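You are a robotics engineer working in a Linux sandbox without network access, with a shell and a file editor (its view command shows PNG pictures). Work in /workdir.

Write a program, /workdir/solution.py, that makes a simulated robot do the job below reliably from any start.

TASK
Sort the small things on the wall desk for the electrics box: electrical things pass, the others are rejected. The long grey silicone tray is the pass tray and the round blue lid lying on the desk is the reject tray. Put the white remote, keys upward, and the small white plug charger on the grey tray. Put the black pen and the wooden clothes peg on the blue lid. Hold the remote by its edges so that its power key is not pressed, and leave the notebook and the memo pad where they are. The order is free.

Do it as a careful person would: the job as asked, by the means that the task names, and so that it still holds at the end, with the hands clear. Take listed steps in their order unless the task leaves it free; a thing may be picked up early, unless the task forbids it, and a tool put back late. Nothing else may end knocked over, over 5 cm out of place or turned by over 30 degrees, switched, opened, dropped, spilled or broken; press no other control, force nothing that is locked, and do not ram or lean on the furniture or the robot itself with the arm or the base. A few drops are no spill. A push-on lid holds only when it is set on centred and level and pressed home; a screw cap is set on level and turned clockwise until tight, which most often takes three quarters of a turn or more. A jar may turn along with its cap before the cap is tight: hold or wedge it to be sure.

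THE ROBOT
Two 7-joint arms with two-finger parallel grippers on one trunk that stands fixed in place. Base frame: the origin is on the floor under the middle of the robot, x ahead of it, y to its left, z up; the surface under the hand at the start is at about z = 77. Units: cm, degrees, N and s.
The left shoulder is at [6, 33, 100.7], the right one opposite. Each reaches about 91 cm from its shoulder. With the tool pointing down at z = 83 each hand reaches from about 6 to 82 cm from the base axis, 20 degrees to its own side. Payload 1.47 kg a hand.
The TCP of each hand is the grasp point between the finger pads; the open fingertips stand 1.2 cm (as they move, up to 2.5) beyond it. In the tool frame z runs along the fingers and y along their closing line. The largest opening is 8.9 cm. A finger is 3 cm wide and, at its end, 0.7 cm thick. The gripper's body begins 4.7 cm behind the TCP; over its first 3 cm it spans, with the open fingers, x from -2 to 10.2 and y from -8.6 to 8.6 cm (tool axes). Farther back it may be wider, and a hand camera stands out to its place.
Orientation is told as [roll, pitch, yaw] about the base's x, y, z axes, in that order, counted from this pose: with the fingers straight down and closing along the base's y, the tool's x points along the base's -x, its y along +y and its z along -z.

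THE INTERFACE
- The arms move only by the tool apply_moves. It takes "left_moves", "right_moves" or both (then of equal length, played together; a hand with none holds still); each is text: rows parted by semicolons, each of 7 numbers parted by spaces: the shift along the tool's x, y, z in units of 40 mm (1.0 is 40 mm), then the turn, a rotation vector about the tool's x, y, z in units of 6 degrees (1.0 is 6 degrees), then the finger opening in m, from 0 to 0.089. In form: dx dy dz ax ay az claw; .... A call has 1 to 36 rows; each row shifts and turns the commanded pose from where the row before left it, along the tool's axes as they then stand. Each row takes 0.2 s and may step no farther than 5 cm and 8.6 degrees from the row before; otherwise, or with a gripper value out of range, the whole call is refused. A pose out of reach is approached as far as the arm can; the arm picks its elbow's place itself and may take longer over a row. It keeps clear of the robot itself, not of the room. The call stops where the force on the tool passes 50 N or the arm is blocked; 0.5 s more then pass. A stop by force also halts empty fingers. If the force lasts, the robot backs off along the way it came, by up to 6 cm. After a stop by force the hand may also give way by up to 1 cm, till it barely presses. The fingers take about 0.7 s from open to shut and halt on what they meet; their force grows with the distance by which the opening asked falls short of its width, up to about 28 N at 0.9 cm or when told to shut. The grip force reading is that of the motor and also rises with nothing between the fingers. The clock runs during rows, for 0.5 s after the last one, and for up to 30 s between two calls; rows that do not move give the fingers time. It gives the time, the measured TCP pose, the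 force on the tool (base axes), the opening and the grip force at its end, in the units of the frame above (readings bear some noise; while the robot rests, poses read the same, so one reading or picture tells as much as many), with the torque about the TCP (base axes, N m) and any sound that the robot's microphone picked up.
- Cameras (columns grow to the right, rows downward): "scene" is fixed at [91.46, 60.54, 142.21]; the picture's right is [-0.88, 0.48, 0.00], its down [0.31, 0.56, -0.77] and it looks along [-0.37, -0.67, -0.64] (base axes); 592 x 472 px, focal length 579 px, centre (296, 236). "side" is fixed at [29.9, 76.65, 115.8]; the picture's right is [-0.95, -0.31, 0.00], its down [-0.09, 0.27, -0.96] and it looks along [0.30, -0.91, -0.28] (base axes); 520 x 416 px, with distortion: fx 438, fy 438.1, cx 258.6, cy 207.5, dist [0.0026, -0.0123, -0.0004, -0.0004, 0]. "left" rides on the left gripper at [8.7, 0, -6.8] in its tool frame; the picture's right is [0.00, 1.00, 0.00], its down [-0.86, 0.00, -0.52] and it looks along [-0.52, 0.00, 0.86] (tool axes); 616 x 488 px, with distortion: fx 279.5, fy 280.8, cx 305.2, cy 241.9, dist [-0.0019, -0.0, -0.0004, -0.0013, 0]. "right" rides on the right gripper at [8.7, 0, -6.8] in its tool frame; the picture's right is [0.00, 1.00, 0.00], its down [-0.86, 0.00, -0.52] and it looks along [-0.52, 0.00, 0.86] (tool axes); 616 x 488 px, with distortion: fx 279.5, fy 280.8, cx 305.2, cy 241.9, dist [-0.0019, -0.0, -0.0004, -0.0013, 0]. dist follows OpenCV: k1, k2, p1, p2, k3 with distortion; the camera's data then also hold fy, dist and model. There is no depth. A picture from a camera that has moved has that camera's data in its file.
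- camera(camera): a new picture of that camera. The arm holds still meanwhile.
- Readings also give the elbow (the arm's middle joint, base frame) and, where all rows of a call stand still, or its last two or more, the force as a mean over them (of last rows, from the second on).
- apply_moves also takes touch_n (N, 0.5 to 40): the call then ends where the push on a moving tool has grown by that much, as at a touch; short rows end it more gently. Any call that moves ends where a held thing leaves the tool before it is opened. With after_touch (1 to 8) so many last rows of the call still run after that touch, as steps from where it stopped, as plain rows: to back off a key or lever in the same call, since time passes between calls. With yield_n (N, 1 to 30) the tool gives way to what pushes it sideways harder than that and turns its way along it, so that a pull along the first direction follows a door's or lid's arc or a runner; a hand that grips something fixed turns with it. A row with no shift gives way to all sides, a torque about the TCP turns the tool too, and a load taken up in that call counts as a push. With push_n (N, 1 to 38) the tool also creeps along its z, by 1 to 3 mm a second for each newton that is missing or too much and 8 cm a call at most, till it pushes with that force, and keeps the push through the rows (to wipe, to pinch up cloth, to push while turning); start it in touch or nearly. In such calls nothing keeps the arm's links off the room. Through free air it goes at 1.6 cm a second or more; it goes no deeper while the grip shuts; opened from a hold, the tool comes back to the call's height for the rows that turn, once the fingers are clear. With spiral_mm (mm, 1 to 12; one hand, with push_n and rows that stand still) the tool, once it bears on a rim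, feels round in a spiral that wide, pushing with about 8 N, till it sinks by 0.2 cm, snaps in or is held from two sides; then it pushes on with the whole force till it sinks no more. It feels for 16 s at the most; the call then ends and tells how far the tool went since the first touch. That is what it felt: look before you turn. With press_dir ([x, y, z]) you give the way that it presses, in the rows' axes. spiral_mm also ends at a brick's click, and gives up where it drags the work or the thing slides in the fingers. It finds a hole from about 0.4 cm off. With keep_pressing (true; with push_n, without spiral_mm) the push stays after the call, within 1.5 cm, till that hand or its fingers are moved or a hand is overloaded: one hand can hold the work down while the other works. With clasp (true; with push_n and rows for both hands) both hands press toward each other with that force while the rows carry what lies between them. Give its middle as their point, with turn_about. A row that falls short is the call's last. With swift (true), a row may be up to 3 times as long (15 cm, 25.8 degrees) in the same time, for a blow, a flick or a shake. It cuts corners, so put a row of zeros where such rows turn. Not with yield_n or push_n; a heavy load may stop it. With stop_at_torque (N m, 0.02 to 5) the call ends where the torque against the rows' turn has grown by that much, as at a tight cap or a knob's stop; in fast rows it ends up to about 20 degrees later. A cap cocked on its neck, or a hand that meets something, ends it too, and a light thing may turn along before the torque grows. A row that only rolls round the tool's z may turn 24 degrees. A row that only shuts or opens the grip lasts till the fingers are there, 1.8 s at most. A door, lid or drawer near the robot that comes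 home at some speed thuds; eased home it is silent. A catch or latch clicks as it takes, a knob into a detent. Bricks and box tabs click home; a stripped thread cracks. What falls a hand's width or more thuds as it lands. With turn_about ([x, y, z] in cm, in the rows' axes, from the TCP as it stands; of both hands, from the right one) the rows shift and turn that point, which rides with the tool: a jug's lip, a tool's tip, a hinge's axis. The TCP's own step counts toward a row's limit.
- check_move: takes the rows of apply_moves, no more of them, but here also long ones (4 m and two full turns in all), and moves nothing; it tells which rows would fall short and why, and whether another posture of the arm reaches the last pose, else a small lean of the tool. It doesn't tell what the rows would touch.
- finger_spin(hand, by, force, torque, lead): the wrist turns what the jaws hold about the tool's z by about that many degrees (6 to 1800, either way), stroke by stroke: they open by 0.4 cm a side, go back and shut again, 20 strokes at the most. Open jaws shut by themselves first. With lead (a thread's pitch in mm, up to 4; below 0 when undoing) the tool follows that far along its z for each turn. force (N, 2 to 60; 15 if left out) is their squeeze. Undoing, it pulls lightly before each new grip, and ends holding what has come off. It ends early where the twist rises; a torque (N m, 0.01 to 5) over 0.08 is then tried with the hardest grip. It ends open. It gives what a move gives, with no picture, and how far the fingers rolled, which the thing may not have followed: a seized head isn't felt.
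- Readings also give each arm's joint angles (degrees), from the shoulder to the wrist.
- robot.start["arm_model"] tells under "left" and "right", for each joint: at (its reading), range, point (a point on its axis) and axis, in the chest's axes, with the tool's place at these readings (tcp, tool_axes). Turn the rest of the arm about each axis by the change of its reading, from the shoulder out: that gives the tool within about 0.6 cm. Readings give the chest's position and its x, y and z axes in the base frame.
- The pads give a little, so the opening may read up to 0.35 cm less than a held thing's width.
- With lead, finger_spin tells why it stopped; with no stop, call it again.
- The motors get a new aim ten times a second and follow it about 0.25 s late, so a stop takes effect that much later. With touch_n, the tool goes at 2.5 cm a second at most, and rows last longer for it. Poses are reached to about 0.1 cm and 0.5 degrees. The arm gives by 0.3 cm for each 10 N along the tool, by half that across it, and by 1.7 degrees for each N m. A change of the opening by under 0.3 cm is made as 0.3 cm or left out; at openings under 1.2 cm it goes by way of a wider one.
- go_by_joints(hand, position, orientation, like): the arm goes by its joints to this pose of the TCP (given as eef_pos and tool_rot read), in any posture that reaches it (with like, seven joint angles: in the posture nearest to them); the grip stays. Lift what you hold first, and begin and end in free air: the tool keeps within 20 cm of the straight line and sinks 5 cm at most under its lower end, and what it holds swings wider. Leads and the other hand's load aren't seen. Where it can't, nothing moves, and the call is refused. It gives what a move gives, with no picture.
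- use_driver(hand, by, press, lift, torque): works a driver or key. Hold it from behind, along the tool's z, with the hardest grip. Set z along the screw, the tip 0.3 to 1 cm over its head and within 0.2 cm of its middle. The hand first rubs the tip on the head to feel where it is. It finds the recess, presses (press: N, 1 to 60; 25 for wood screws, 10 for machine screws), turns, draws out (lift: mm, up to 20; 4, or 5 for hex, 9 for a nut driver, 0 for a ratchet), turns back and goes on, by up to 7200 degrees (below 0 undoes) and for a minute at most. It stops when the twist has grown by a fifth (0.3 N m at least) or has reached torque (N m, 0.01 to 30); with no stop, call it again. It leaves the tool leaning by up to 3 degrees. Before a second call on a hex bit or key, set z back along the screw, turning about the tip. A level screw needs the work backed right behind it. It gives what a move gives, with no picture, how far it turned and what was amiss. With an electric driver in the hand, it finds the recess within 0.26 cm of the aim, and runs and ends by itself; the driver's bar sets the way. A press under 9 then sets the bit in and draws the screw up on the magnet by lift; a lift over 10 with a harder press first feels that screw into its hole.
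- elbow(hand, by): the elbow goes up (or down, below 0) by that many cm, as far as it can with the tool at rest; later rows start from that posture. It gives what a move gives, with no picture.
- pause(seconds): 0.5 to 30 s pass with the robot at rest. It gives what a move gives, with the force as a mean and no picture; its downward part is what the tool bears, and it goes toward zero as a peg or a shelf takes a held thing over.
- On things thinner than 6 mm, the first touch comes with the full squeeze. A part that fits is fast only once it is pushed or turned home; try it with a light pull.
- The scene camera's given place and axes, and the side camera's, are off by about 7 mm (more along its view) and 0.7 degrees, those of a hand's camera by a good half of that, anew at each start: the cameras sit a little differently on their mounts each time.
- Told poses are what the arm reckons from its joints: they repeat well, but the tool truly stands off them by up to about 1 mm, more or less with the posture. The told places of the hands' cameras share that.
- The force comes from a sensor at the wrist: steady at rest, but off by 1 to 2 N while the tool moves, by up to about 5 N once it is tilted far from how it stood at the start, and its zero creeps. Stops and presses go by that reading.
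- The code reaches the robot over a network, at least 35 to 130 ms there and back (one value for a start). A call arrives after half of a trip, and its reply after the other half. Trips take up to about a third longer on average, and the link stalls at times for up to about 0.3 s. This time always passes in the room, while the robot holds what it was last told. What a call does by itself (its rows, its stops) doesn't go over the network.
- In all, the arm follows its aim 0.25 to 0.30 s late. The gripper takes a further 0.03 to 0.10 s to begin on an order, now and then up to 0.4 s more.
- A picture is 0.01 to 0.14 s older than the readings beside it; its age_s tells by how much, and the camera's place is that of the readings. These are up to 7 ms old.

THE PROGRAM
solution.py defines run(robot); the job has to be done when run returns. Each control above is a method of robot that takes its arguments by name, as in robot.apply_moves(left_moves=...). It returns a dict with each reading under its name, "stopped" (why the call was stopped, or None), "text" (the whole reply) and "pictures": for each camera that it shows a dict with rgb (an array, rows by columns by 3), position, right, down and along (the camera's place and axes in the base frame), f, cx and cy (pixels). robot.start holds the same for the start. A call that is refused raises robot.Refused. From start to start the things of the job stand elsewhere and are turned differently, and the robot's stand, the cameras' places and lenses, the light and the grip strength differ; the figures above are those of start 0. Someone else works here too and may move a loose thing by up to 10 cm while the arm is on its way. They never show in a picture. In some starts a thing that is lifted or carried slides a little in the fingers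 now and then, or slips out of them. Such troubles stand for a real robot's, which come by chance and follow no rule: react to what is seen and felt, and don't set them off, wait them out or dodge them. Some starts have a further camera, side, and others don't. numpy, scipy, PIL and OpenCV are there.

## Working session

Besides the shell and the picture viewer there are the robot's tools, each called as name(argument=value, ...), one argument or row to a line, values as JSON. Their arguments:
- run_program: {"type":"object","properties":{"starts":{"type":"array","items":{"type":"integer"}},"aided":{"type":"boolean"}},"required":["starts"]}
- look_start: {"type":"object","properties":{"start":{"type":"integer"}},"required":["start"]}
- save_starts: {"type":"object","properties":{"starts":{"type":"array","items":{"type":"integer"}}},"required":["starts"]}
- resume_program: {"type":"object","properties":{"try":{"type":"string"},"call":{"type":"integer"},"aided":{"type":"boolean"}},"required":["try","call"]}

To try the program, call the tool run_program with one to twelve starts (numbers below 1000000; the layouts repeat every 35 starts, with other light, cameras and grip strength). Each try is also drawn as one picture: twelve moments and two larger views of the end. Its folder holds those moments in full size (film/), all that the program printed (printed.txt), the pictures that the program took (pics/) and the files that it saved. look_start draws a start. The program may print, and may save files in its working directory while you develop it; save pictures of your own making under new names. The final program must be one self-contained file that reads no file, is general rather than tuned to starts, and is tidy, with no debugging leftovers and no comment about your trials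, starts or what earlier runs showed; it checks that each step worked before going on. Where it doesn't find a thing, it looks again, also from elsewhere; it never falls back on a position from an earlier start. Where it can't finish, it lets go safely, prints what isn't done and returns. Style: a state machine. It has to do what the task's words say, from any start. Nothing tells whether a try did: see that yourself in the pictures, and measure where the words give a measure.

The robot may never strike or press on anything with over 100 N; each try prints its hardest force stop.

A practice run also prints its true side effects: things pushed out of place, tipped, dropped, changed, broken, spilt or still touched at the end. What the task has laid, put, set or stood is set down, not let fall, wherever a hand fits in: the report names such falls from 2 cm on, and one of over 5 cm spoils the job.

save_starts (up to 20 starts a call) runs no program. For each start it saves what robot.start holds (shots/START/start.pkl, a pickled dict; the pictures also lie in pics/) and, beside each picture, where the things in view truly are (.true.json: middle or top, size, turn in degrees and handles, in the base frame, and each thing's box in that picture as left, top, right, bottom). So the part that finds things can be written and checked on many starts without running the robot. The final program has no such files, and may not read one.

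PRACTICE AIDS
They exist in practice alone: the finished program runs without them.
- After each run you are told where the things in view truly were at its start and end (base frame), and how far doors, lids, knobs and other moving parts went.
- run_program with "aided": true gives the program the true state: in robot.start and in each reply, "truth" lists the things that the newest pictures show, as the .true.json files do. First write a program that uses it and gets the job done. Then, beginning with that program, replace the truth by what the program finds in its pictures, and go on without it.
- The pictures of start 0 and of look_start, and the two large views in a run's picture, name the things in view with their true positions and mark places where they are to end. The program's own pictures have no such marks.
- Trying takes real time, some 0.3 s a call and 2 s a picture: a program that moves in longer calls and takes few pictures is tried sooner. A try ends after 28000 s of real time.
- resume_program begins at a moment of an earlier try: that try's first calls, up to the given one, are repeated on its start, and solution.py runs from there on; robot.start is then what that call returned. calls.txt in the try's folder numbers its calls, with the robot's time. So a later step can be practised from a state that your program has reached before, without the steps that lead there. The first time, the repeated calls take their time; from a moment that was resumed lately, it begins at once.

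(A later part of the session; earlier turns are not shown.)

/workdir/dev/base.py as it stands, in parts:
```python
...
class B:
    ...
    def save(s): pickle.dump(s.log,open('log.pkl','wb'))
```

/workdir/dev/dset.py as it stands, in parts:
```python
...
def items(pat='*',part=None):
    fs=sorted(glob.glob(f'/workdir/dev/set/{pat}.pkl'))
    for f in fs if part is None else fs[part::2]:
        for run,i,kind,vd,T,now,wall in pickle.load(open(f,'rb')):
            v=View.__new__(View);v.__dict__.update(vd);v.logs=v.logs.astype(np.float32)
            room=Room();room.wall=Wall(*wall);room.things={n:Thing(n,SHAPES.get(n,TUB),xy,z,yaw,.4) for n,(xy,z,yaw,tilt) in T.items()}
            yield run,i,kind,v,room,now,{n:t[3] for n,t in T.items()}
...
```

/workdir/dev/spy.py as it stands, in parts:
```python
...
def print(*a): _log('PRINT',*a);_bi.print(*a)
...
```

run_program(
  starts=[25,26,27,28,29,30,31,32,33,34],
)

```text
start 25: the program ran to its end; ended at 164 s after 72 calls; force stops 0; side effects: none; picture: runs/032_start25/film.png
truly, at the start (base frame, cm): air conditioner remote middle [61.2, 14.4, 79.1], turned -45.0 degrees; silicone iron rest middle [48.0, -7.0, 77.6], turned 45.0 degrees; pen middle [68.6, 14.1, 78.7], turned -55.0 degrees; blue tub lid middle [74.5, -6.6, 77.5], turned -45.0 degrees; clothes peg middle [70.4, -21.1, 77.5], turned 60.0 degrees; plug charger middle [77.3, 33.2, 78.2], turned 9.0 degrees; memo pad middle [61.2, 2.4, 78.6], turned -69.0 degrees; peg jaw middle [70.0, -20.3, 77.5], turned to -0.0 degrees (shut 0.0, open 15.0); power key middle [60.9, 14.1, 80.2], slid to -0.0 (shut 0.0, open 0.2); notebook middle [64.9, 10.7, 77.6], turned -51.0 degrees; right desk drawer middle [66.3, 6.4,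 68.0], slid to 0.0 (shut 0.0, open 28.0)
truly, at the end (base frame, cm): air conditioner remote middle [45.6, -4.5, 78.5], turned -134.0 degrees; silicone iron rest middle [48.0, -7.0, 77.6], turned 45.0 degrees; pen middle [73.9, -6.6, 78.4], turned -50.0 degrees; blue tub lid middle [74.5, -6.6, 77.5], turned -45.0 degrees; clothes peg middle [76.1, -10.1, 78.4], turned 39.0 degrees; plug charger middle [54.9, -12.4, 78.8], turned 46.0 degrees; power key middle [45.2, -4.1, 79.6], slid to -0.0 (shut 0.0, open 0.2); memo pad middle [61.2, 2.4, 78.6], turned -69.0 degrees; notebook middle [64.9, 10.7, 77.6], turned -51.0 degrees; peg jaw middle [76.1, -9.2, 78.4], turned to -0.0 degrees (shut 0.0, open 15.0); right desk drawer middle [66.3, 6.4, 68.0], slid to 0.0 (shut 0.0, open 28.0)
truly, parts that move: peg jaw turns from 0 (shut) to 15 (open) degrees: -0 at the start, -0 to -0 on the way, -0 at the end; power key slides from 0 (shut) to 2 (open) mm: -0 at the start, -0 to -0 on the way, -0 at the end; right desk drawer slides from 0 (shut) to 280 (open) mm: 0 at the start, 0 to 0 on the way, 0 at the end; left desk drawer slides from 0 (shut) to 280 (open) mm: 0 at the start, 0 to 0 on the way, 0 at the end

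start 26: the program ran to its end; ended at 194 s after 83 calls; force stops 0; side effects: none; picture: runs/032_start26/film.png
truly, at the start (base frame, cm): air conditioner remote middle [65.1, 3.5, 79.1], turned -45.0 degrees; silicone iron rest middle [51.9, -17.9, 77.6], turned 45.0 degrees; pen middle [72.5, 3.2, 78.7], turned -55.0 degrees; blue tub lid middle [78.4, -17.6, 77.5], turned -45.0 degrees; clothes peg middle [66.5, -34.7, 77.5], turned 156.0 degrees; plug charger middle [81.9, 13.2, 78.2], turned -73.0 degrees; power key middle [64.8, 3.1, 80.2], slid to -0.0 (shut 0.0, open 0.2); memo pad middle [65.1, -8.5, 78.6], turned -69.0 degrees; peg jaw middle [65.7, -35.2, 77.5], turned to -0.0 degrees (shut 0.0, open 15.0); notebook middle [68.8, -0.2, 77.6], turned -51.0 degrees; right desk drawer middle [66.3, -0.6, 68.0], slid to 0.0 (shut 0.0, open 28.0)
truly, at the end (base frame, cm): air conditioner remote middle [49.7, -15.5, 78.5], turned -135.0 degrees; silicone iron rest middle [51.9, -17.9, 77.6], turned 45.0 degrees; pen middle [77.9, -18.0, 78.4], turned -70.0 degrees; blue tub lid middle [78.5, -17.7, 77.5], turned -45.0 degrees; clothes peg middle [77.8, -14.0, 78.4], turned -170.0 degrees; plug charger middle [59.1, -24.6, 78.8], turned -45.0 degrees; power key middle [49.4, -15.1, 79.6], slid to -0.0 (shut 0.0, open 0.2); memo pad middle [65.1, -8.5, 78.6], turned -69.0 degrees; notebook middle [68.8, -0.2, 77.6], turned -51.0 degrees; peg jaw middle [77.4, -14.8, 78.4], turned to -0.0 degrees (shut 0.0, open 15.0); right desk drawer middle [66.3, -0.6, 68.0], slid to 0.0 (shut 0.0, open 28.0)
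truly, parts that move: power key slides from 0 (shut) to 2 (open) mm: -0 at the start, -0 to -0 on the way, -0 at the end; peg jaw turns from 0 (shut) to 15 (open) degrees: -0 at the start, -0 to -0 on the way, -0 at the end; right desk drawer slides from 0 (shut) to 280 (open) mm: 0 at the start, 0 to 0 on the way, 0 at the end; left desk drawer slides from 0 (shut) to 280 (open) mm: 0 at the start, 0 to 0 on the way, 0 at the end

start 27: the program ran to its end; ended at 177 s after 84 calls; force stops 0; side effects: none; picture: runs/032_start27/film.png
truly, at the start (base frame, cm): air conditioner remote middle [56.5, 19.4, 79.1], turned -45.0 degrees; silicone iron rest middle [43.3, -2.0, 77.6], turned 45.0 degrees; pen middle [63.9, 19.2, 78.7], turned -55.0 degrees; blue tub lid middle [69.8, -1.6, 77.5], turned -45.0 degrees; clothes peg middle [61.8, -17.0, 77.5], turned 22.0 degrees; plug charger middle [87.5, 30.9, 78.2], turned -38.0 degrees; power key middle [56.1, 19.1, 80.2], slid to -0.0 (shut 0.0, open 0.2); notebook middle [60.2, 15.8, 77.6], turned -51.0 degrees; peg jaw middle [62.0, -16.1, 77.5], turned to -0.0 degrees (shut 0.0, open 15.0); memo pad middle [56.5, 7.4, 78.6], turned -69.0 degrees; right desk drawer middle [55.6, 10.0, 68.0], slid to 0.0 (shut 0.0, open 28.0)
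truly, at the end (base frame, cm): air conditioner remote middle [41.2, 0.4, 78.5], turned -135.0 degrees; silicone iron rest middle [43.3, -2.0, 77.6], turned 45.0 degrees; pen middle [69.2, -1.7, 78.4], turned -90.0 degrees; blue tub lid middle [69.8, -1.7, 77.5], turned -45.0 degrees; clothes peg middle [69.7, 1.2, 78.4], turned 0.0 degrees; plug charger middle [50.4, -7.7, 78.8], turned -135.0 degrees; power key middle [40.9, 0.7, 79.6], slid to -0.0 (shut 0.0, open 0.2); memo pad middle [56.5, 7.4, 78.6], turned -69.0 degrees; notebook middle [60.2, 15.8, 77.6], turned -51.0 degrees; peg jaw middle [70.2, 1.9, 78.4], turned to -0.0 degrees (shut 0.0, open 15.0); right desk drawer middle [55.6, 10.0, 68.0], slid to 0.0 (shut 0.0, open 28.0)
truly, parts that move: power key slides from 0 (shut) to 2 (open) mm: -0 at the start, -0 to -0 on the way, -0 at the end; peg jaw turns from 0 (shut) to 15 (open) degrees: -0 at the start, -0 to -0 on the way, -0 at the end; right desk drawer slides from 0 (shut) to 280 (open) mm: 0 at the start, 0 to 0 on the way, 0 at the end; left desk drawer slides from 0 (shut) to 280 (open) mm: 0 at the start, 0 to 0 on the way, 0 at the end
Trouble in GRASP: the remote is not where it was

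start 28: the program ran to its end; ended at 196 s after 87 calls; force stops 0; side effects: none; picture: runs/032_start28/film.png
truly, at the start (base frame, cm): air conditioner remote middle [54.9, 13.7, 79.1], turned -45.0 degrees; silicone iron rest middle [41.7, -7.7, 77.6], turned 45.0 degrees; pen middle [62.2, 13.5, 78.7], turned -55.0 degrees; blue tub lid middle [68.2, -7.3, 77.5], turned -45.0 degrees; clothes peg middle [52.4, -26.0, 77.5], turned -134.0 degrees; plug charger middle [86.0, 16.9, 78.2], turned -50.0 degrees; peg jaw middle [52.6, -26.8, 77.5], turned to -0.0 degrees (shut 0.0, open 15.0); memo pad middle [54.9, 1.7, 78.6], turned -69.0 degrees; power key middle [54.5, 13.4, 80.2], slid to -0.0 (shut 0.0, open 0.2); notebook middle [58.5, 10.1, 77.6], turned -51.0 degrees; right desk drawer middle [55.6, 10.0, 68.0], slid to 0.0 (shut 0.0, open 28.0)
truly, at the end (base frame, cm): air conditioner remote middle [39.5, -5.2, 78.5], turned -136.0 degrees; silicone iron rest middle [41.7, -7.7, 77.6], turned 45.0 degrees; pen middle [67.7, -7.5, 78.4], turned -70.0 degrees; blue tub lid middle [68.2, -7.3, 77.5], turned -45.0 degrees; clothes peg middle [66.9, -3.7, 78.4], turned -159.0 degrees; plug charger middle [48.6, -13.4, 78.8], turned -136.0 degrees; power key middle [39.2, -4.8, 79.6], slid to -0.0 (shut 0.0, open 0.2); memo pad middle [54.9, 1.7, 78.6], turned -69.0 degrees; notebook middle [58.5, 10.1, 77.6], turned -51.0 degrees; peg jaw middle [66.7, -4.6, 78.4], turned to -0.0 degrees (shut 0.0, open 15.0); right desk drawer middle [55.6, 10.0, 68.0], slid to 0.0 (shut 0.0, open 28.0)
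truly, parts that move: peg jaw turns from 0 (shut) to 15 (open) degrees: -0 at the start, -0 to -0 on the way, -0 at the end; power key slides from 0 (shut) to 2 (open) mm: -0 at the start, -0 to -0 on the way, -0 at the end; right desk drawer slides from 0 (shut) to 280 (open) mm: 0 at the start, 0 to 0 on the way, 0 at the end
Trouble in GRASP: the peg is not where it was
Trouble in GRASP: the peg is not where it was

start 29: the program ran to its end; ended at 169 s after 71 calls; force stops 0; side effects: none; picture: runs/032_start29/film.png
truly, at the start (base frame, cm): air conditioner remote middle [65.3, 7.1, 79.1], turned -45.0 degrees; silicone iron rest middle [52.1, -14.3, 77.6], turned 45.0 degrees; pen middle [72.7, 6.8, 78.7], turned -55.0 degrees; blue tub lid middle [78.6, -14.0, 77.5], turned -45.0 degrees; clothes peg middle [72.2, -28.7, 77.5], turned 115.0 degrees; plug charger middle [83.7, 17.0, 78.2], turned -70.0 degrees; power key middle [65.0, 6.7, 80.2], slid to -0.0 (shut 0.0, open 0.2); notebook middle [69.0, 3.4, 77.6], turned -51.0 degrees; memo pad middle [65.3, -4.9, 78.6], turned -69.0 degrees; right desk drawer middle [66.3, -0.6, 68.0], slid to 0.0 (shut 0.0, open 28.0); peg jaw middle [71.4, -28.6, 77.5], turned to -0.0 degrees (shut 0.0, open 15.0)
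truly, at the end (base frame, cm): air conditioner remote middle [50.3, -12.2, 78.5], turned -136.0 degrees; silicone iron rest middle [52.1, -14.3, 77.6], turned 45.0 degrees; pen middle [78.1, -14.5, 78.4], turned -61.0 degrees; blue tub lid middle [78.6, -14.0, 77.5], turned -45.0 degrees; clothes peg middle [76.6, -10.7, 78.4], turned -160.0 degrees; plug charger middle [59.5, -21.3, 78.8], turned -43.0 degrees; power key middle [50.0, -11.8, 79.6], slid to -0.0 (shut 0.0, open 0.2); memo pad middle [65.3, -4.9, 78.6], turned -69.0 degrees; notebook middle [69.0, 3.4, 77.6], turned -51.0 degrees; peg jaw middle [76.4, -11.6, 78.4], turned to -0.0 degrees (shut 0.0, open 15.0); right desk drawer middle [66.3, -0.6, 68.0], slid to 0.0 (shut 0.0, open 28.0)
truly, parts that move: power key slides from 0 (shut) to 2 (open) mm: -0 at the start, -0 to -0 on the way, -0 at the end; right desk drawer slides from 0 (shut) to 280 (open) mm: 0 at the start, 0 to 0 on the way, 0 at the end; peg jaw turns from 0 (shut) to 15 (open) degrees: -0 at the start, -0 to -0 on the way, -0 at the end

start 30: the program ran to its end; ended at 181 s after 78 calls; force stops 0; side effects: none; picture: runs/032_start30/film.png
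truly, at the start (base frame, cm): air conditioner remote middle [53.7, 14.8, 79.1], turned -45.0 degrees; silicone iron rest middle [40.5, -6.6, 77.6], turned 45.0 degrees; pen middle [61.1, 14.6, 78.7], turned -55.0 degrees; blue tub lid middle [67.0, -6.2, 77.5], turned -45.0 degrees; clothes peg middle [60.0, -18.6, 77.5], turned 138.0 degrees; plug charger middle [78.6, 41.6, 78.2], turned 11.0 degrees; memo pad middle [53.7, 2.8, 78.6], turned -69.0 degrees; peg jaw middle [59.1, -18.8, 77.5], turned to -0.0 degrees (shut 0.0, open 15.0); power key middle [53.4, 14.5, 80.2], slid to -0.0 (shut 0.0, open 0.2); notebook middle [57.4, 11.2, 77.6], turned -51.0 degrees; right desk drawer middle [59.2, 6.4, 68.0], slid to 0.0 (shut 0.0, open 28.0)
truly, at the end (base frame, cm): air conditioner remote middle [38.4, -4.4, 78.5], turned -135.0 degrees; silicone iron rest middle [40.5, -6.6, 77.6], turned 45.0 degrees; pen middle [66.5, -6.6, 78.4], turned -60.0 degrees; blue tub lid middle [67.2, -6.3, 77.5], turned -45.0 degrees; clothes peg middle [68.8, -8.9, 78.4], turned -150.0 degrees; plug charger middle [47.8, -12.5, 78.8], turned 44.0 degrees; power key middle [38.1, -4.0, 79.6], slid to -0.0 (shut 0.0, open 0.2); memo pad middle [53.7, 2.8, 78.6], turned -69.0 degrees; notebook middle [57.4, 11.2, 77.6], turned -51.0 degrees; peg jaw middle [68.7, -9.8, 78.4], turned to -0.0 degrees (shut 0.0, open 15.0); right desk drawer middle [59.2, 6.4, 68.0], slid to 0.0 (shut 0.0, open 28.0)
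truly, parts that move: peg jaw turns from 0 (shut) to 15 (open) degrees: -0 at the start, -0 to -0 on the way, -0 at the end; power key slides from 0 (shut) to 2 (open) mm: -0 at the start, -0 to -0 on the way, -0 at the end; right desk drawer slides from 0 (shut) to 280 (open) mm: 0 at the start, 0 to 0 on the way, 0 at the end; left desk drawer slides from 0 (shut) to 280 (open) mm: 0 at the start, 0 to 0 on the way, 0 at the end

start 31: the program ran to its end; ended at 210 s after 103 calls; force stops 0; side effects: none; picture: runs/032_start31/film.png
truly, at the start (base frame, cm): air conditioner remote middle [57.6, 18.1, 79.1], turned -45.0 degrees; silicone iron rest middle [44.3, -3.3, 77.6], turned 45.0 degrees; pen middle [64.9, 17.8, 78.7], turned -55.0 degrees; blue tub lid middle [70.9, -3.0, 77.5], turned -45.0 degrees; clothes peg middle [61.8, -13.9, 77.5], turned -32.0 degrees; plug charger middle [82.1, 47.2, 78.2], turned 173.0 degrees; peg jaw middle [62.6, -13.5, 77.5], turned to -0.0 degrees (shut 0.0, open 15.0); power key middle [57.2, 17.7, 80.2], slid to -0.0 (shut 0.0, open 0.2); memo pad middle [57.6, 6.1, 78.6], turned -69.0 degrees; notebook middle [61.2, 14.4, 77.6], turned -51.0 degrees
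truly, at the end (base frame, cm): air conditioner remote middle [42.2, -0.9, 78.5], turned -135.0 degrees; silicone iron rest middle [44.3, -3.3, 77.6], turned 45.0 degrees; pen middle [70.5, -2.9, 78.4], turned -101.0 degrees; blue tub lid middle [70.9, -3.0, 77.5], turned -45.0 degrees; clothes peg middle [70.0, -6.6, 78.4], turned -10.0 degrees; plug charger middle [50.1, -10.2, 78.8], turned -135.0 degrees; power key middle [41.8, -0.6, 79.6], slid to -0.0 (shut 0.0, open 0.2); memo pad middle [57.6, 6.1, 78.6], turned -69.0 degrees; notebook middle [61.2, 14.4, 77.6], turned -51.0 degrees; peg jaw middle [70.6, -6.0, 78.4], turned to -0.0 degrees (shut 0.0, open 15.0); right desk drawer middle [62.7, 10.0, 68.0], slid to 0.0 (shut 0.0, open 28.0)
truly, parts that move: peg jaw turns from 0 (shut) to 15 (open) degrees: -0 at the start, -0 to -0 on the way, -0 at the end; power key slides from 0 (shut) to 2 (open) mm: -0 at the start, -0 to -0 on the way, -0 at the end; right desk drawer slides from 0 (shut) to 280 (open) mm: 0 at the start, 0 to 0 on the way, 0 at the end; left desk drawer slides from 0 (shut) to 280 (open) mm: 0 at the start, 0 to 0 on the way, 0 at the end
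Trouble in CARRY: the left hand was stopped in row 5 (left hand): the held thing left the tool
Trouble in CARRY: the left hand was stopped in row 24 (left hand): the held thing left the tool
Trouble in GRASP: the charger is not where it was

start 32: the program ran to its end; ended at 168 s after 72 calls; force stops 0; side effects: none; picture: runs/032_start32/film.png
truly, at the start (base frame, cm): air conditioner remote middle [61.8, 6.8, 79.1], turned -45.0 degrees; silicone iron rest middle [48.6, -14.6, 77.6], turned 45.0 degrees; pen middle [69.2, 6.5, 78.7], turned -55.0 degrees; blue tub lid middle [75.1, -14.3, 77.5], turned -45.0 degrees; clothes peg middle [61.0, -31.5, 77.5], turned 63.0 degrees; plug charger middle [91.1, 28.0, 78.2], turned -49.0 degrees; power key middle [61.4, 6.5, 80.2], slid to -0.0 (shut 0.0, open 0.2); memo pad middle [61.8, -5.2, 78.6], turned -69.0 degrees; peg jaw middle [60.6, -30.8, 77.5], turned to -0.0 degrees (shut 0.0, open 15.0); notebook middle [65.5, 3.1, 77.6], turned -51.0 degrees; right desk drawer middle [62.7, 2.9, 68.0], slid to 0.0 (shut 0.0, open 28.0)
truly, at the end (base frame, cm): air conditioner remote middle [46.5, -12.1, 78.5], turned -135.0 degrees; silicone iron rest middle [48.6, -14.6, 77.6], turned 45.0 degrees; pen middle [74.4, -14.7, 78.4], turned -70.0 degrees; blue tub lid middle [75.2, -14.4, 77.5], turned -45.0 degrees; clothes peg middle [73.1, -11.8, 78.4], turned 20.0 degrees; plug charger middle [54.5, -21.4, 78.8], turned -124.0 degrees; power key middle [46.1, -11.7, 79.6], slid to -0.0 (shut 0.0, open 0.2); memo pad middle [61.8, -5.2, 78.6], turned -69.0 degrees; notebook middle [65.5, 3.1, 77.6], turned -51.0 degrees; peg jaw middle [73.3, -11.0, 78.4], turned to -0.0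 degrees (shut 0.0, open 15.0); right desk drawer middle [62.7, 2.9, 68.0], slid to 0.0 (shut 0.0, open 28.0)
truly, parts that move: power key slides from 0 (shut) to 2 (open) mm: -0 at the start, -0 to -0 on the way, -0 at the end; peg jaw turns from 0 (shut) to 15 (open) degrees: -0 at the start, -0 to -0 on the way, -0 at the end; right desk drawer slides from 0 (shut) to 280 (open) mm: 0 at the start, 0 to 0 on the way, 0 at the end

start 33: the program ran to its end; ended at 259 s after 128 calls; force stops 0; side effects: none; picture: runs/032_start33/film.png
truly, at the start (base frame, cm): air conditioner remote middle [63.2, 12.0, 79.1], turned -45.0 degrees; silicone iron rest middle [47.0, -12.1, 77.6], turned 59.0 degrees; pen middle [70.6, 11.7, 78.7], turned -55.0 degrees; blue tub lid middle [76.5, -9.1, 77.5], turned -45.0 degrees; clothes peg middle [62.0, -23.6, 77.5], turned 41.0 degrees; plug charger middle [93.7, 29.9, 78.2], turned 1.0 degrees; peg jaw middle [61.9, -22.7, 77.5], turned to -0.0 degrees (shut 0.0, open 15.0); memo pad middle [63.2, 0.0, 78.6], turned -69.0 degrees; power key middle [62.9, 11.7, 80.2], slid to -0.0 (shut 0.0, open 0.2); notebook middle [66.9, 8.3, 77.6], turned -51.0 degrees; right desk drawer middle [62.7, 2.9, 68.0], slid to 0.0 (shut 0.0, open 28.0)
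truly, at the end (base frame, cm): air conditioner remote middle [44.5, -10.1, 78.5], turned -122.0 degrees; silicone iron rest middle [47.0, -12.1, 77.6], turned 59.0 degrees; pen middle [76.4, -9.0, 78.4], turned -60.0 degrees; blue tub lid middle [76.4, -9.0, 77.5], turned -45.0 degrees; clothes peg middle [74.8, -6.4, 78.4], turned 30.0 degrees; plug charger middle [54.3, -17.7, 78.8], turned -101.0 degrees; power key middle [44.0, -9.8, 79.6], slid to -0.0 (shut 0.0, open 0.2); memo pad middle [63.2, 0.0, 78.6], turned -69.0 degrees; notebook middle [66.9, 8.3, 77.6], turned -51.0 degrees; peg jaw middle [74.9, -5.6, 78.4], turned to -0.0 degrees (shut 0.0, open 15.0); right desk drawer middle [62.7, 2.9, 68.0], slid to 0.0 (shut 0.0, open 28.0)
truly, parts that move: peg jaw turns from 0 (shut) to 15 (open) degrees: -0 at the start, -0 to -0 on the way, -0 at the end; power key slides from 0 (shut) to 2 (open) mm: -0 at the start, -0 to -0 on the way, -0 at the end; right desk drawer slides from 0 (shut) to 280 (open) mm: 0 at the start, 0 to 0 on the way, 0 at the end; left desk drawer slides from 0 (shut) to 280 (open) mm: 0 at the start, 0 to 0 on the way, 0 at the end
Trouble in CARRY: the right hand was stopped in row 9 (right hand): the held thing left the tool
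Trouble in GRASP: the peg is not where it was
Trouble in GRASP: the peg is not where it was
Trouble in CARRY: the left hand was stopped in row 23 (left hand): the held thing left the tool
Trouble in CARRY: the left hand was stopped in row 10 (left hand): the held thing left the tool

start 34: the program ran to its end; ended at 175 s after 73 calls; force stops 0; side effects: none; picture: runs/032_start34/film.png
truly, at the start (base frame, cm): air conditioner remote middle [63.4, 12.3, 79.1], turned -45.0 degrees; silicone iron rest middle [50.2, -9.2, 77.6], turned 45.0 degrees; pen middle [70.8, 12.0, 78.7], turned -55.0 degrees; blue tub lid middle [76.7, -8.8, 77.5], turned -45.0 degrees; clothes peg middle [70.2, -24.8, 77.5], turned 93.0 degrees; plug charger middle [86.5, 22.0, 78.2], turned 164.0 degrees; power key middle [63.1, 11.9, 80.2], slid to -0.0 (shut 0.0, open 0.2); peg jaw middle [69.5, -24.4, 77.5], turned to -0.0 degrees (shut 0.0, open 15.0); memo pad middle [63.4, 0.2, 78.6], turned -69.0 degrees; notebook middle [67.1, 8.6, 77.6], turned -51.0 degrees
truly, at the end (base frame, cm): air conditioner remote middle [48.6, -7.5, 78.5], turned -135.0 degrees; silicone iron rest middle [50.2, -9.2, 77.6], turned 45.0 degrees; pen middle [76.2, -9.1, 78.4], turned -61.0 degrees; blue tub lid middle [76.8, -8.8, 77.5], turned -45.0 degrees; clothes peg middle [74.6, -5.6, 78.4], turned -160.0 degrees; plug charger middle [57.7, -15.3, 78.8], turned 63.0 degrees; power key middle [48.2, -7.1, 79.6], slid to -0.0 (shut 0.0, open 0.2); memo pad middle [63.4, 0.2, 78.6], turned -69.0 degrees; notebook middle [67.1, 8.6, 77.6], turned -51.0 degrees; peg jaw middle [74.4, -6.5, 78.4], turned to -0.0 degrees (shut 0.0, open 15.0); right desk drawer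 middle [62.7, 2.9, 68.0], slid to 0.0 (shut 0.0, open 28.0)
truly, parts that move: power key slides from 0 (shut) to 2 (open) mm: -0 at the start, -0 to -0 on the way, -0 at the end; peg jaw turns from 0 (shut) to 15 (open) degrees: -0 at the start, -0 to -0 on the way, -0 at the end; right desk drawer slides from 0 (shut) to 280 (open) mm: 0 at the start, 0 to 0 on the way, 0 at the end; left desk drawer slides from 0 (shut) to 280 (open) mm: 0 at the start, 0 to 0 on the way, 0 at the end
```

```bash
cd /workdir; cat > dev/c6.py <<'E'
import numpy as np
from PIL import Image
# start: tray(x,y,yaw) remote charger lid pen peg
D={25:[(48,-7,45),(45.6,-4.5,-134),(54.9,-12.4,46),(74.5,-6.6),(73.9,-6.6,-50),(76.1,-10.1,39)],
26:[(51.9,-17.9,45),(49.7,-15.5,-135),(59.1,-24.6,-45),(78.5,-17.7),(77.9,-18,-70),(77.8,-14,-170)],
27:[(43.3,-2,45),(41.2,.4,-135),(50.4,-7.7,-135),(69.8,-1.7),(69.2,-1.7,-90),(69.7,1.2,0)],
28:[(41.7,-7.7,45),(39.5,-5.2,-136),(48.6,-13.4,-136),(68.2,-7.3),(67.7,-7.5,-70),(66.9,-3.7,-159)],
29:[(52.1,-14.3,45),(50.3,-12.2,-136),(59.5,-21.3,-43),(78.6,-14),(78.1,-14.5,-61),(76.6,-10.7,-160)],
30:[(40.5,-6.6,45),(38.4,-4.4,-135),(47.8,-12.5,44),(67.2,-6.3),(66.5,-6.6,-60),(68.8,-8.9,-150)],
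31:[(44.3,-3.3,45),(42.2,-.9,-135),(50.1,-10.2,-135),(70.9,-3),(70.5,-2.9,-101),(70,-6.6,-10)],
32:[(48.6,-14.6,45),(46.5,-12.1,-135),(54.5,-21.4,-124),(75.2,-14.4),(74.4,-14.7,-70),(73.1,-11.8,20)],
33:[(47,-12.1,59),(44.5,-10.1,-122),(54.3,-17.7,-101),(76.4,-9),(76.4,-9,-60),(74.8,-6.4,30)],
34:[(50.2,-9.2,45),(48.6,-7.5,-135),(57.7,-15.3,63),(76.8,-8.8),(76.2,-9.1,-61),(74.6,-5.6,-160)]}
def R(a): a=np.radians(a);return np.array([[np.cos(a),-np.sin(a)],[np.sin(a),np.cos(a)]])
def box(p,L,W,dy,off=(0,0)): return np.array(p[:2])+(np.array([[1,1],[1,-1],[-1,1],[-1,-1]])*[L/2,W/2]+off)@R(p[2]+dy).T
for s,(t,r,c,l,p,g) in D.items():
    f=lambda b:(np.array([14.8,7])-np.abs((b-t[:2])@R(t[2]+90))).min()
    h=lambda b:7.25-np.linalg.norm(b-l,axis=1).max()
    print(s,'inside edge by: remote %.1f charger %.1f pen %.1f peg %.1f'%(f(box(r,15,4.8,90)),f(box(c,6.2,3.6,0)),h(box(p,13.6,1,-90)),h(box(g,7.2,1.45,0,(0,.38)))))
import glob
m=Image.new('RGB',(400*4,320*3))
for i,s in enumerate(D):
    im=Image.open(sorted(glob.glob(f'runs/032_start{s}/pics/*_[lr]*.png'))[-1]).resize((400,317));m.paste(im,(400*(i%4),320*(i//4)))
m.save('dev/m.png')
m=Image.new('RGB',(400*4,320*3))
for i,s in enumerate(D):
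    im=Image.open(sorted(glob.glob(f'runs/032_start{s}/film/*.png'))[-1]).resize((400,317));m.paste(im,(400*(i%4),320*(i//4)))
m.save('dev/m2.png')
E
python dev/c6.py; grep -l "Not done" runs/03[02]_*/printed.txt runs/029_*/printed.txt
```

```text
25 inside edge by: remote 3.8 charger 2.8 pen -0.1 peg 1.1
26 inside edge by: remote 4.0 charger 1.9 pen -0.2 peg 1.8
27 inside edge by: remote 4.1 charger 2.9 pen -0.2 peg 1.8
28 inside edge by: remote 3.9 charger 3.0 pen -0.1 peg 1.7
29 inside edge by: remote 4.3 charger 1.5 pen -0.3 peg 1.3
30 inside edge by: remote 4.3 charger 2.9 pen -0.3 peg 1.7
31 inside edge by: remote 4.1 charger 3.1 pen 0.0 peg 1.7
32 inside edge by: remote 4.0 charger 3.0 pen -0.4 peg 0.9
33 inside edge by: remote 4.0 charger 2.4 pen 0.4 peg 1.7
34 inside edge by: remote 4.5 charger 2.5 pen -0.2 peg 1.1
```

View /workdir/dev/m2.png

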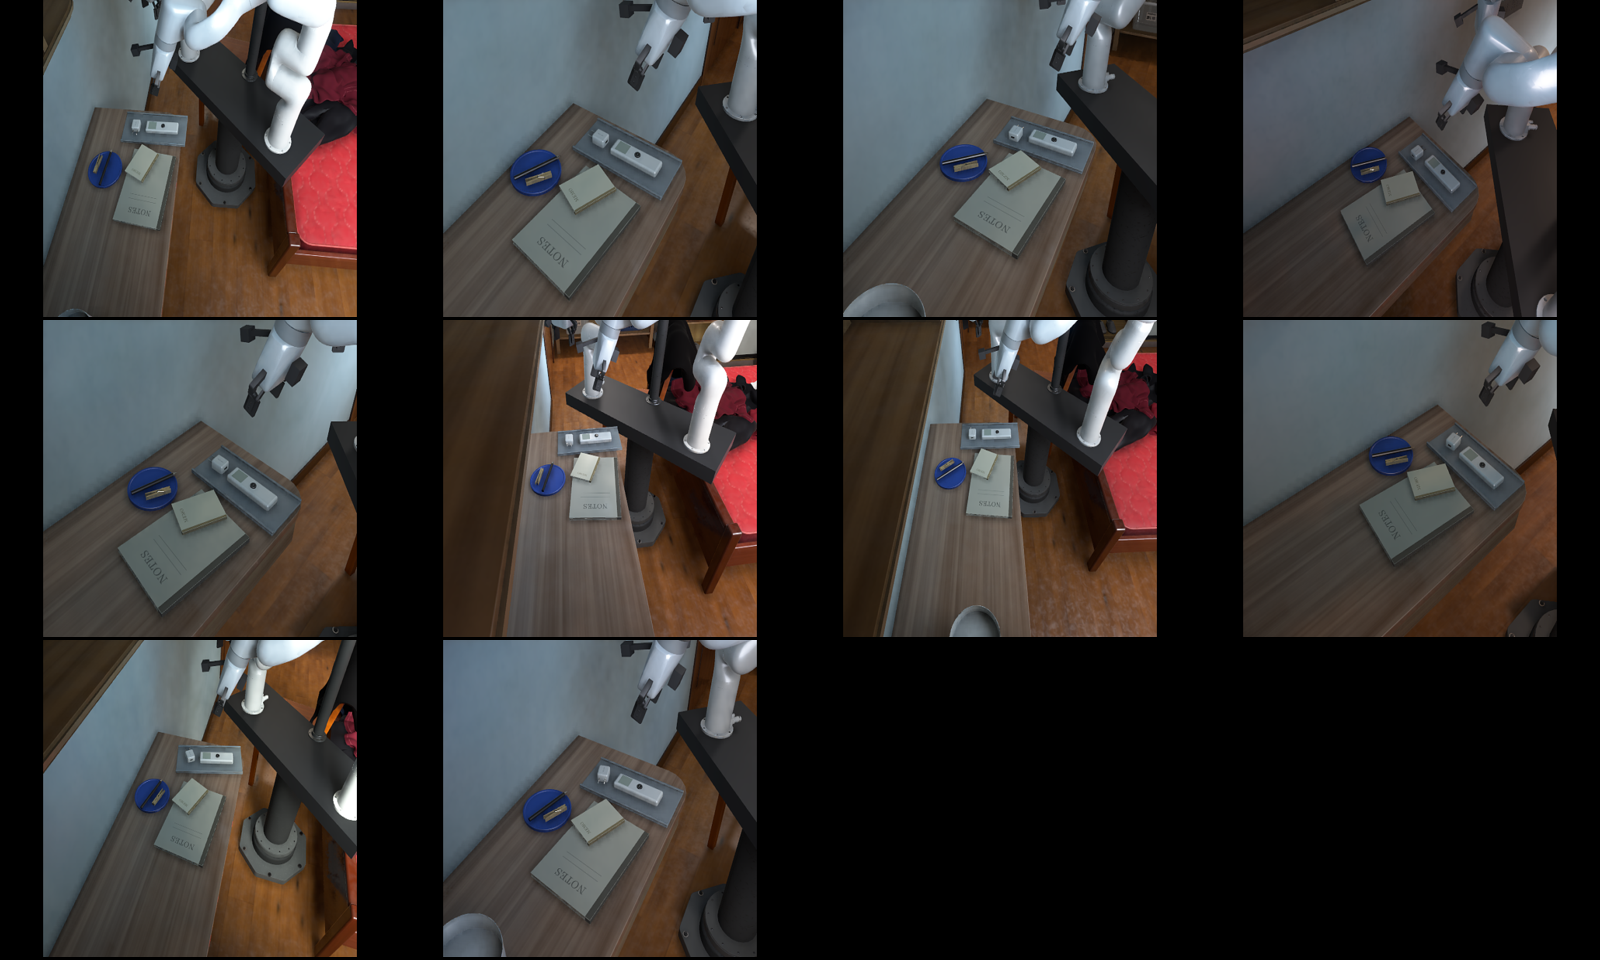

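View /workdir/runs/032_start33/film.png

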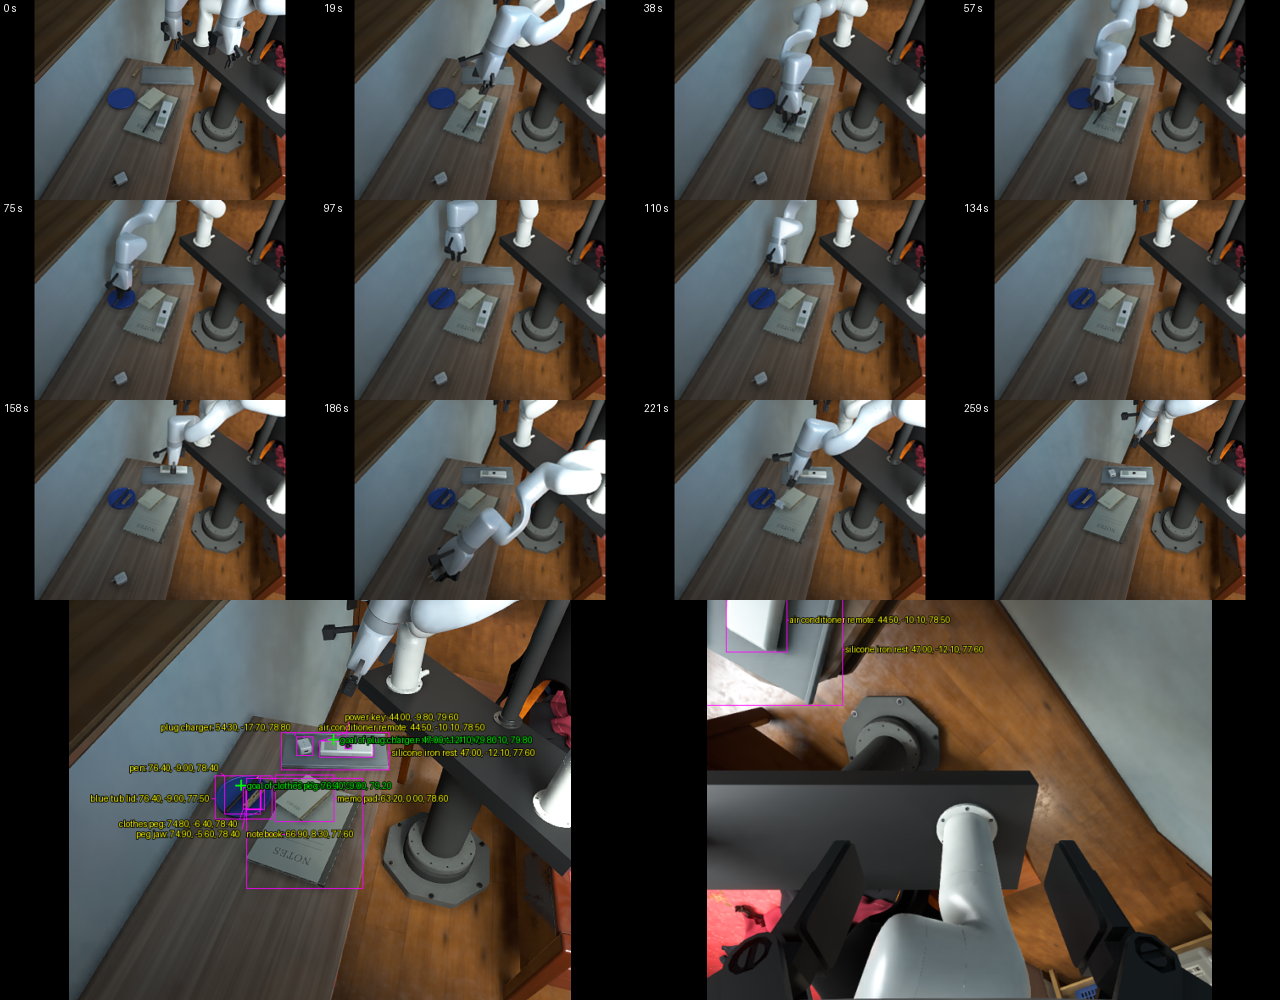

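```bash
cd /workdir; python - <<'E'
from PIL import Image,ImageDraw
import glob,os
def mont(rows,out):
    W,H=260,206;n=max(len(r) for r in rows)
    m=Image.new('RGB',(W*n,H*len(rows)))
    for j,r in enumerate(rows):
        for i,f in enumerate(r):
            im=Image.open(f).convert('RGB').resize((W,H));ImageDraw.Draw(im).text((3,3),f.split('/')[1][4:]+' '+os.path.basename(f)[:-4],fill='yellow');m.paste(im,(W*i,H*j))
    m.save(out)
P=lambda s:[f for f in sorted(glob.glob(f'runs/032_start{s}/pics/*.png')) if '/000_' not in f]
a=P(31)[12:];mont([a[i:i+6] for i in range(0,len(a),6)],'dev/m.png')
a=P(27)[12:18]+P(28)[6:12]+P(33)[8:20];mont([a[i:i+6] for i in range(0,len(a),6)],'dev/m2.png')
E
cmp solution.py dev/final_v1.py && echo final-in-place
```

```text
final-in-place
```

View /workdir/dev/m.png

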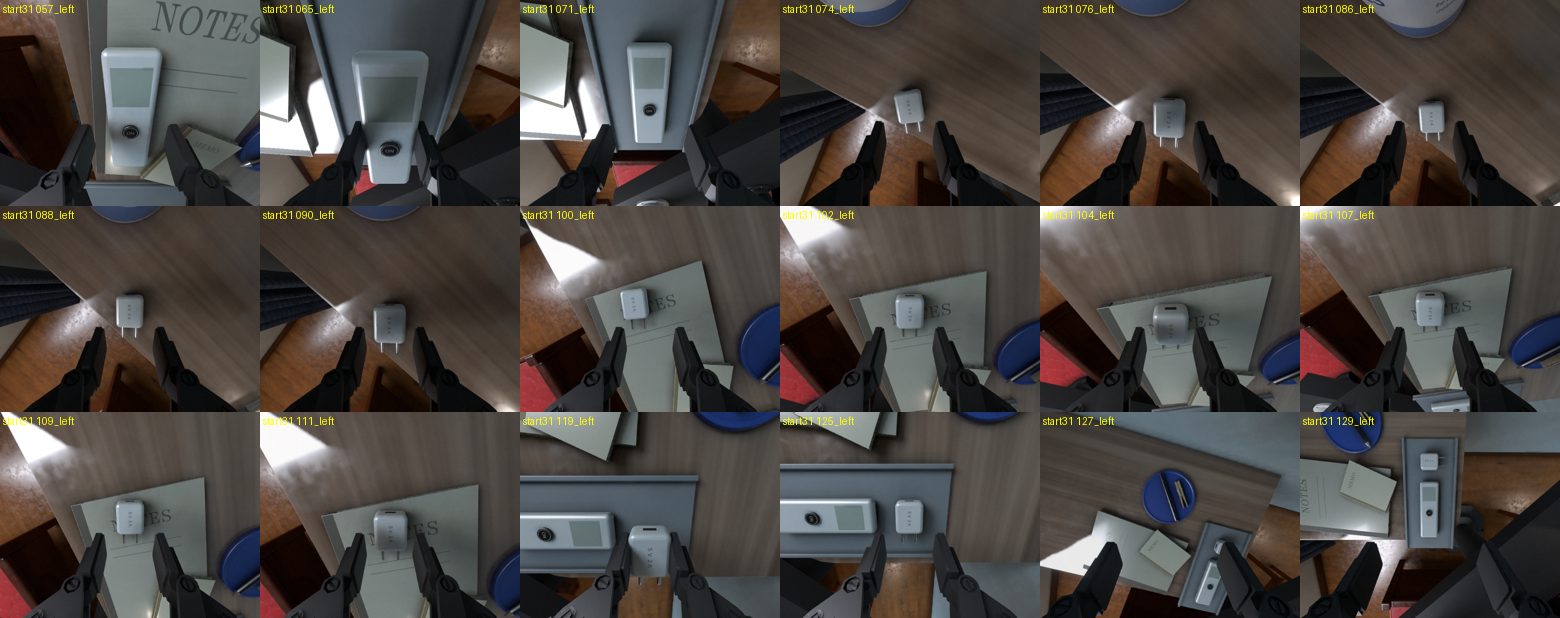

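View /workdir/dev/m2.png

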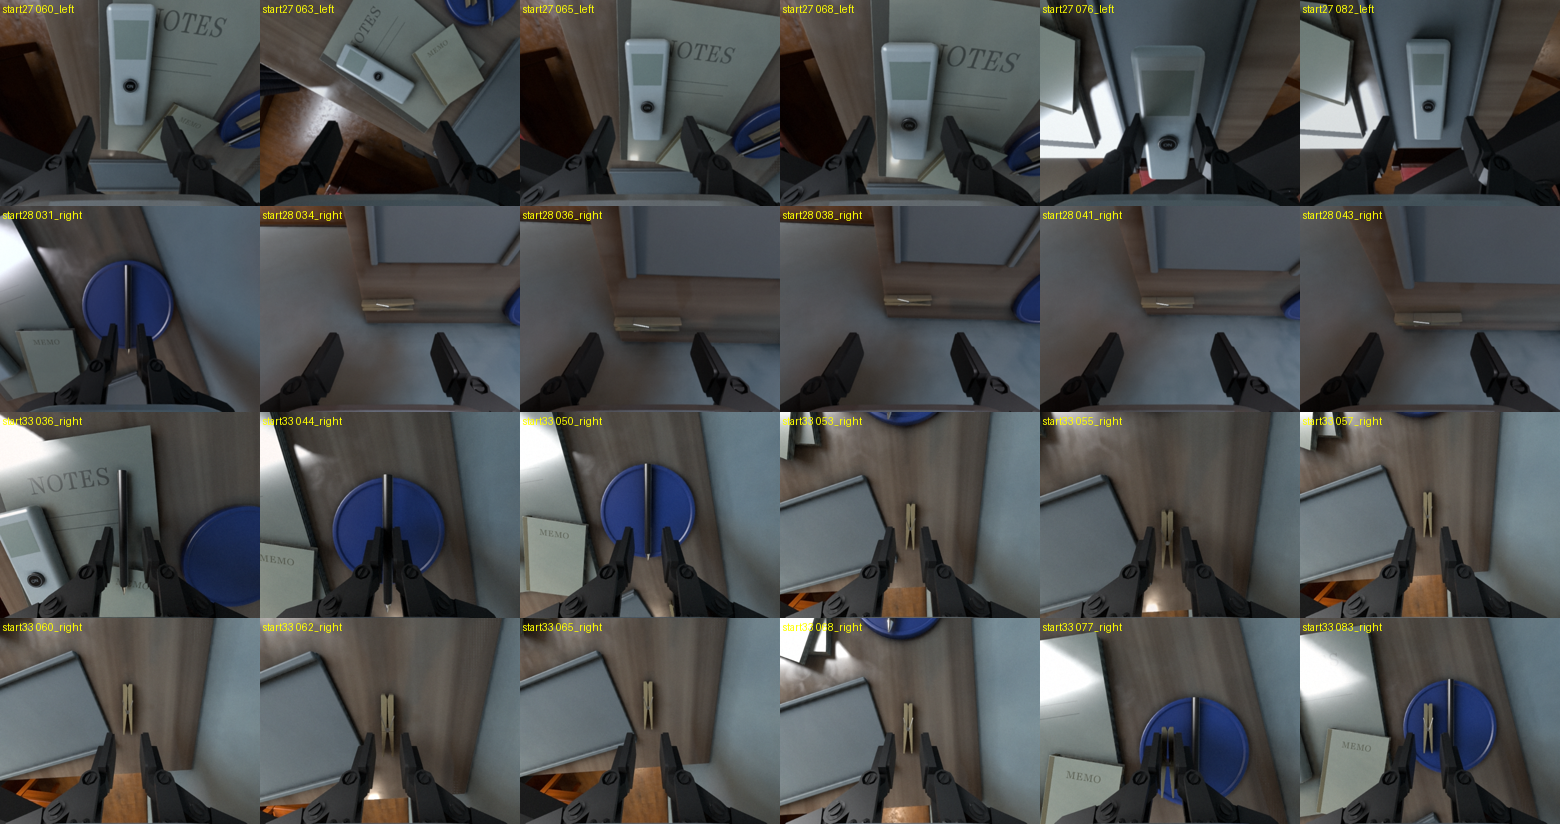

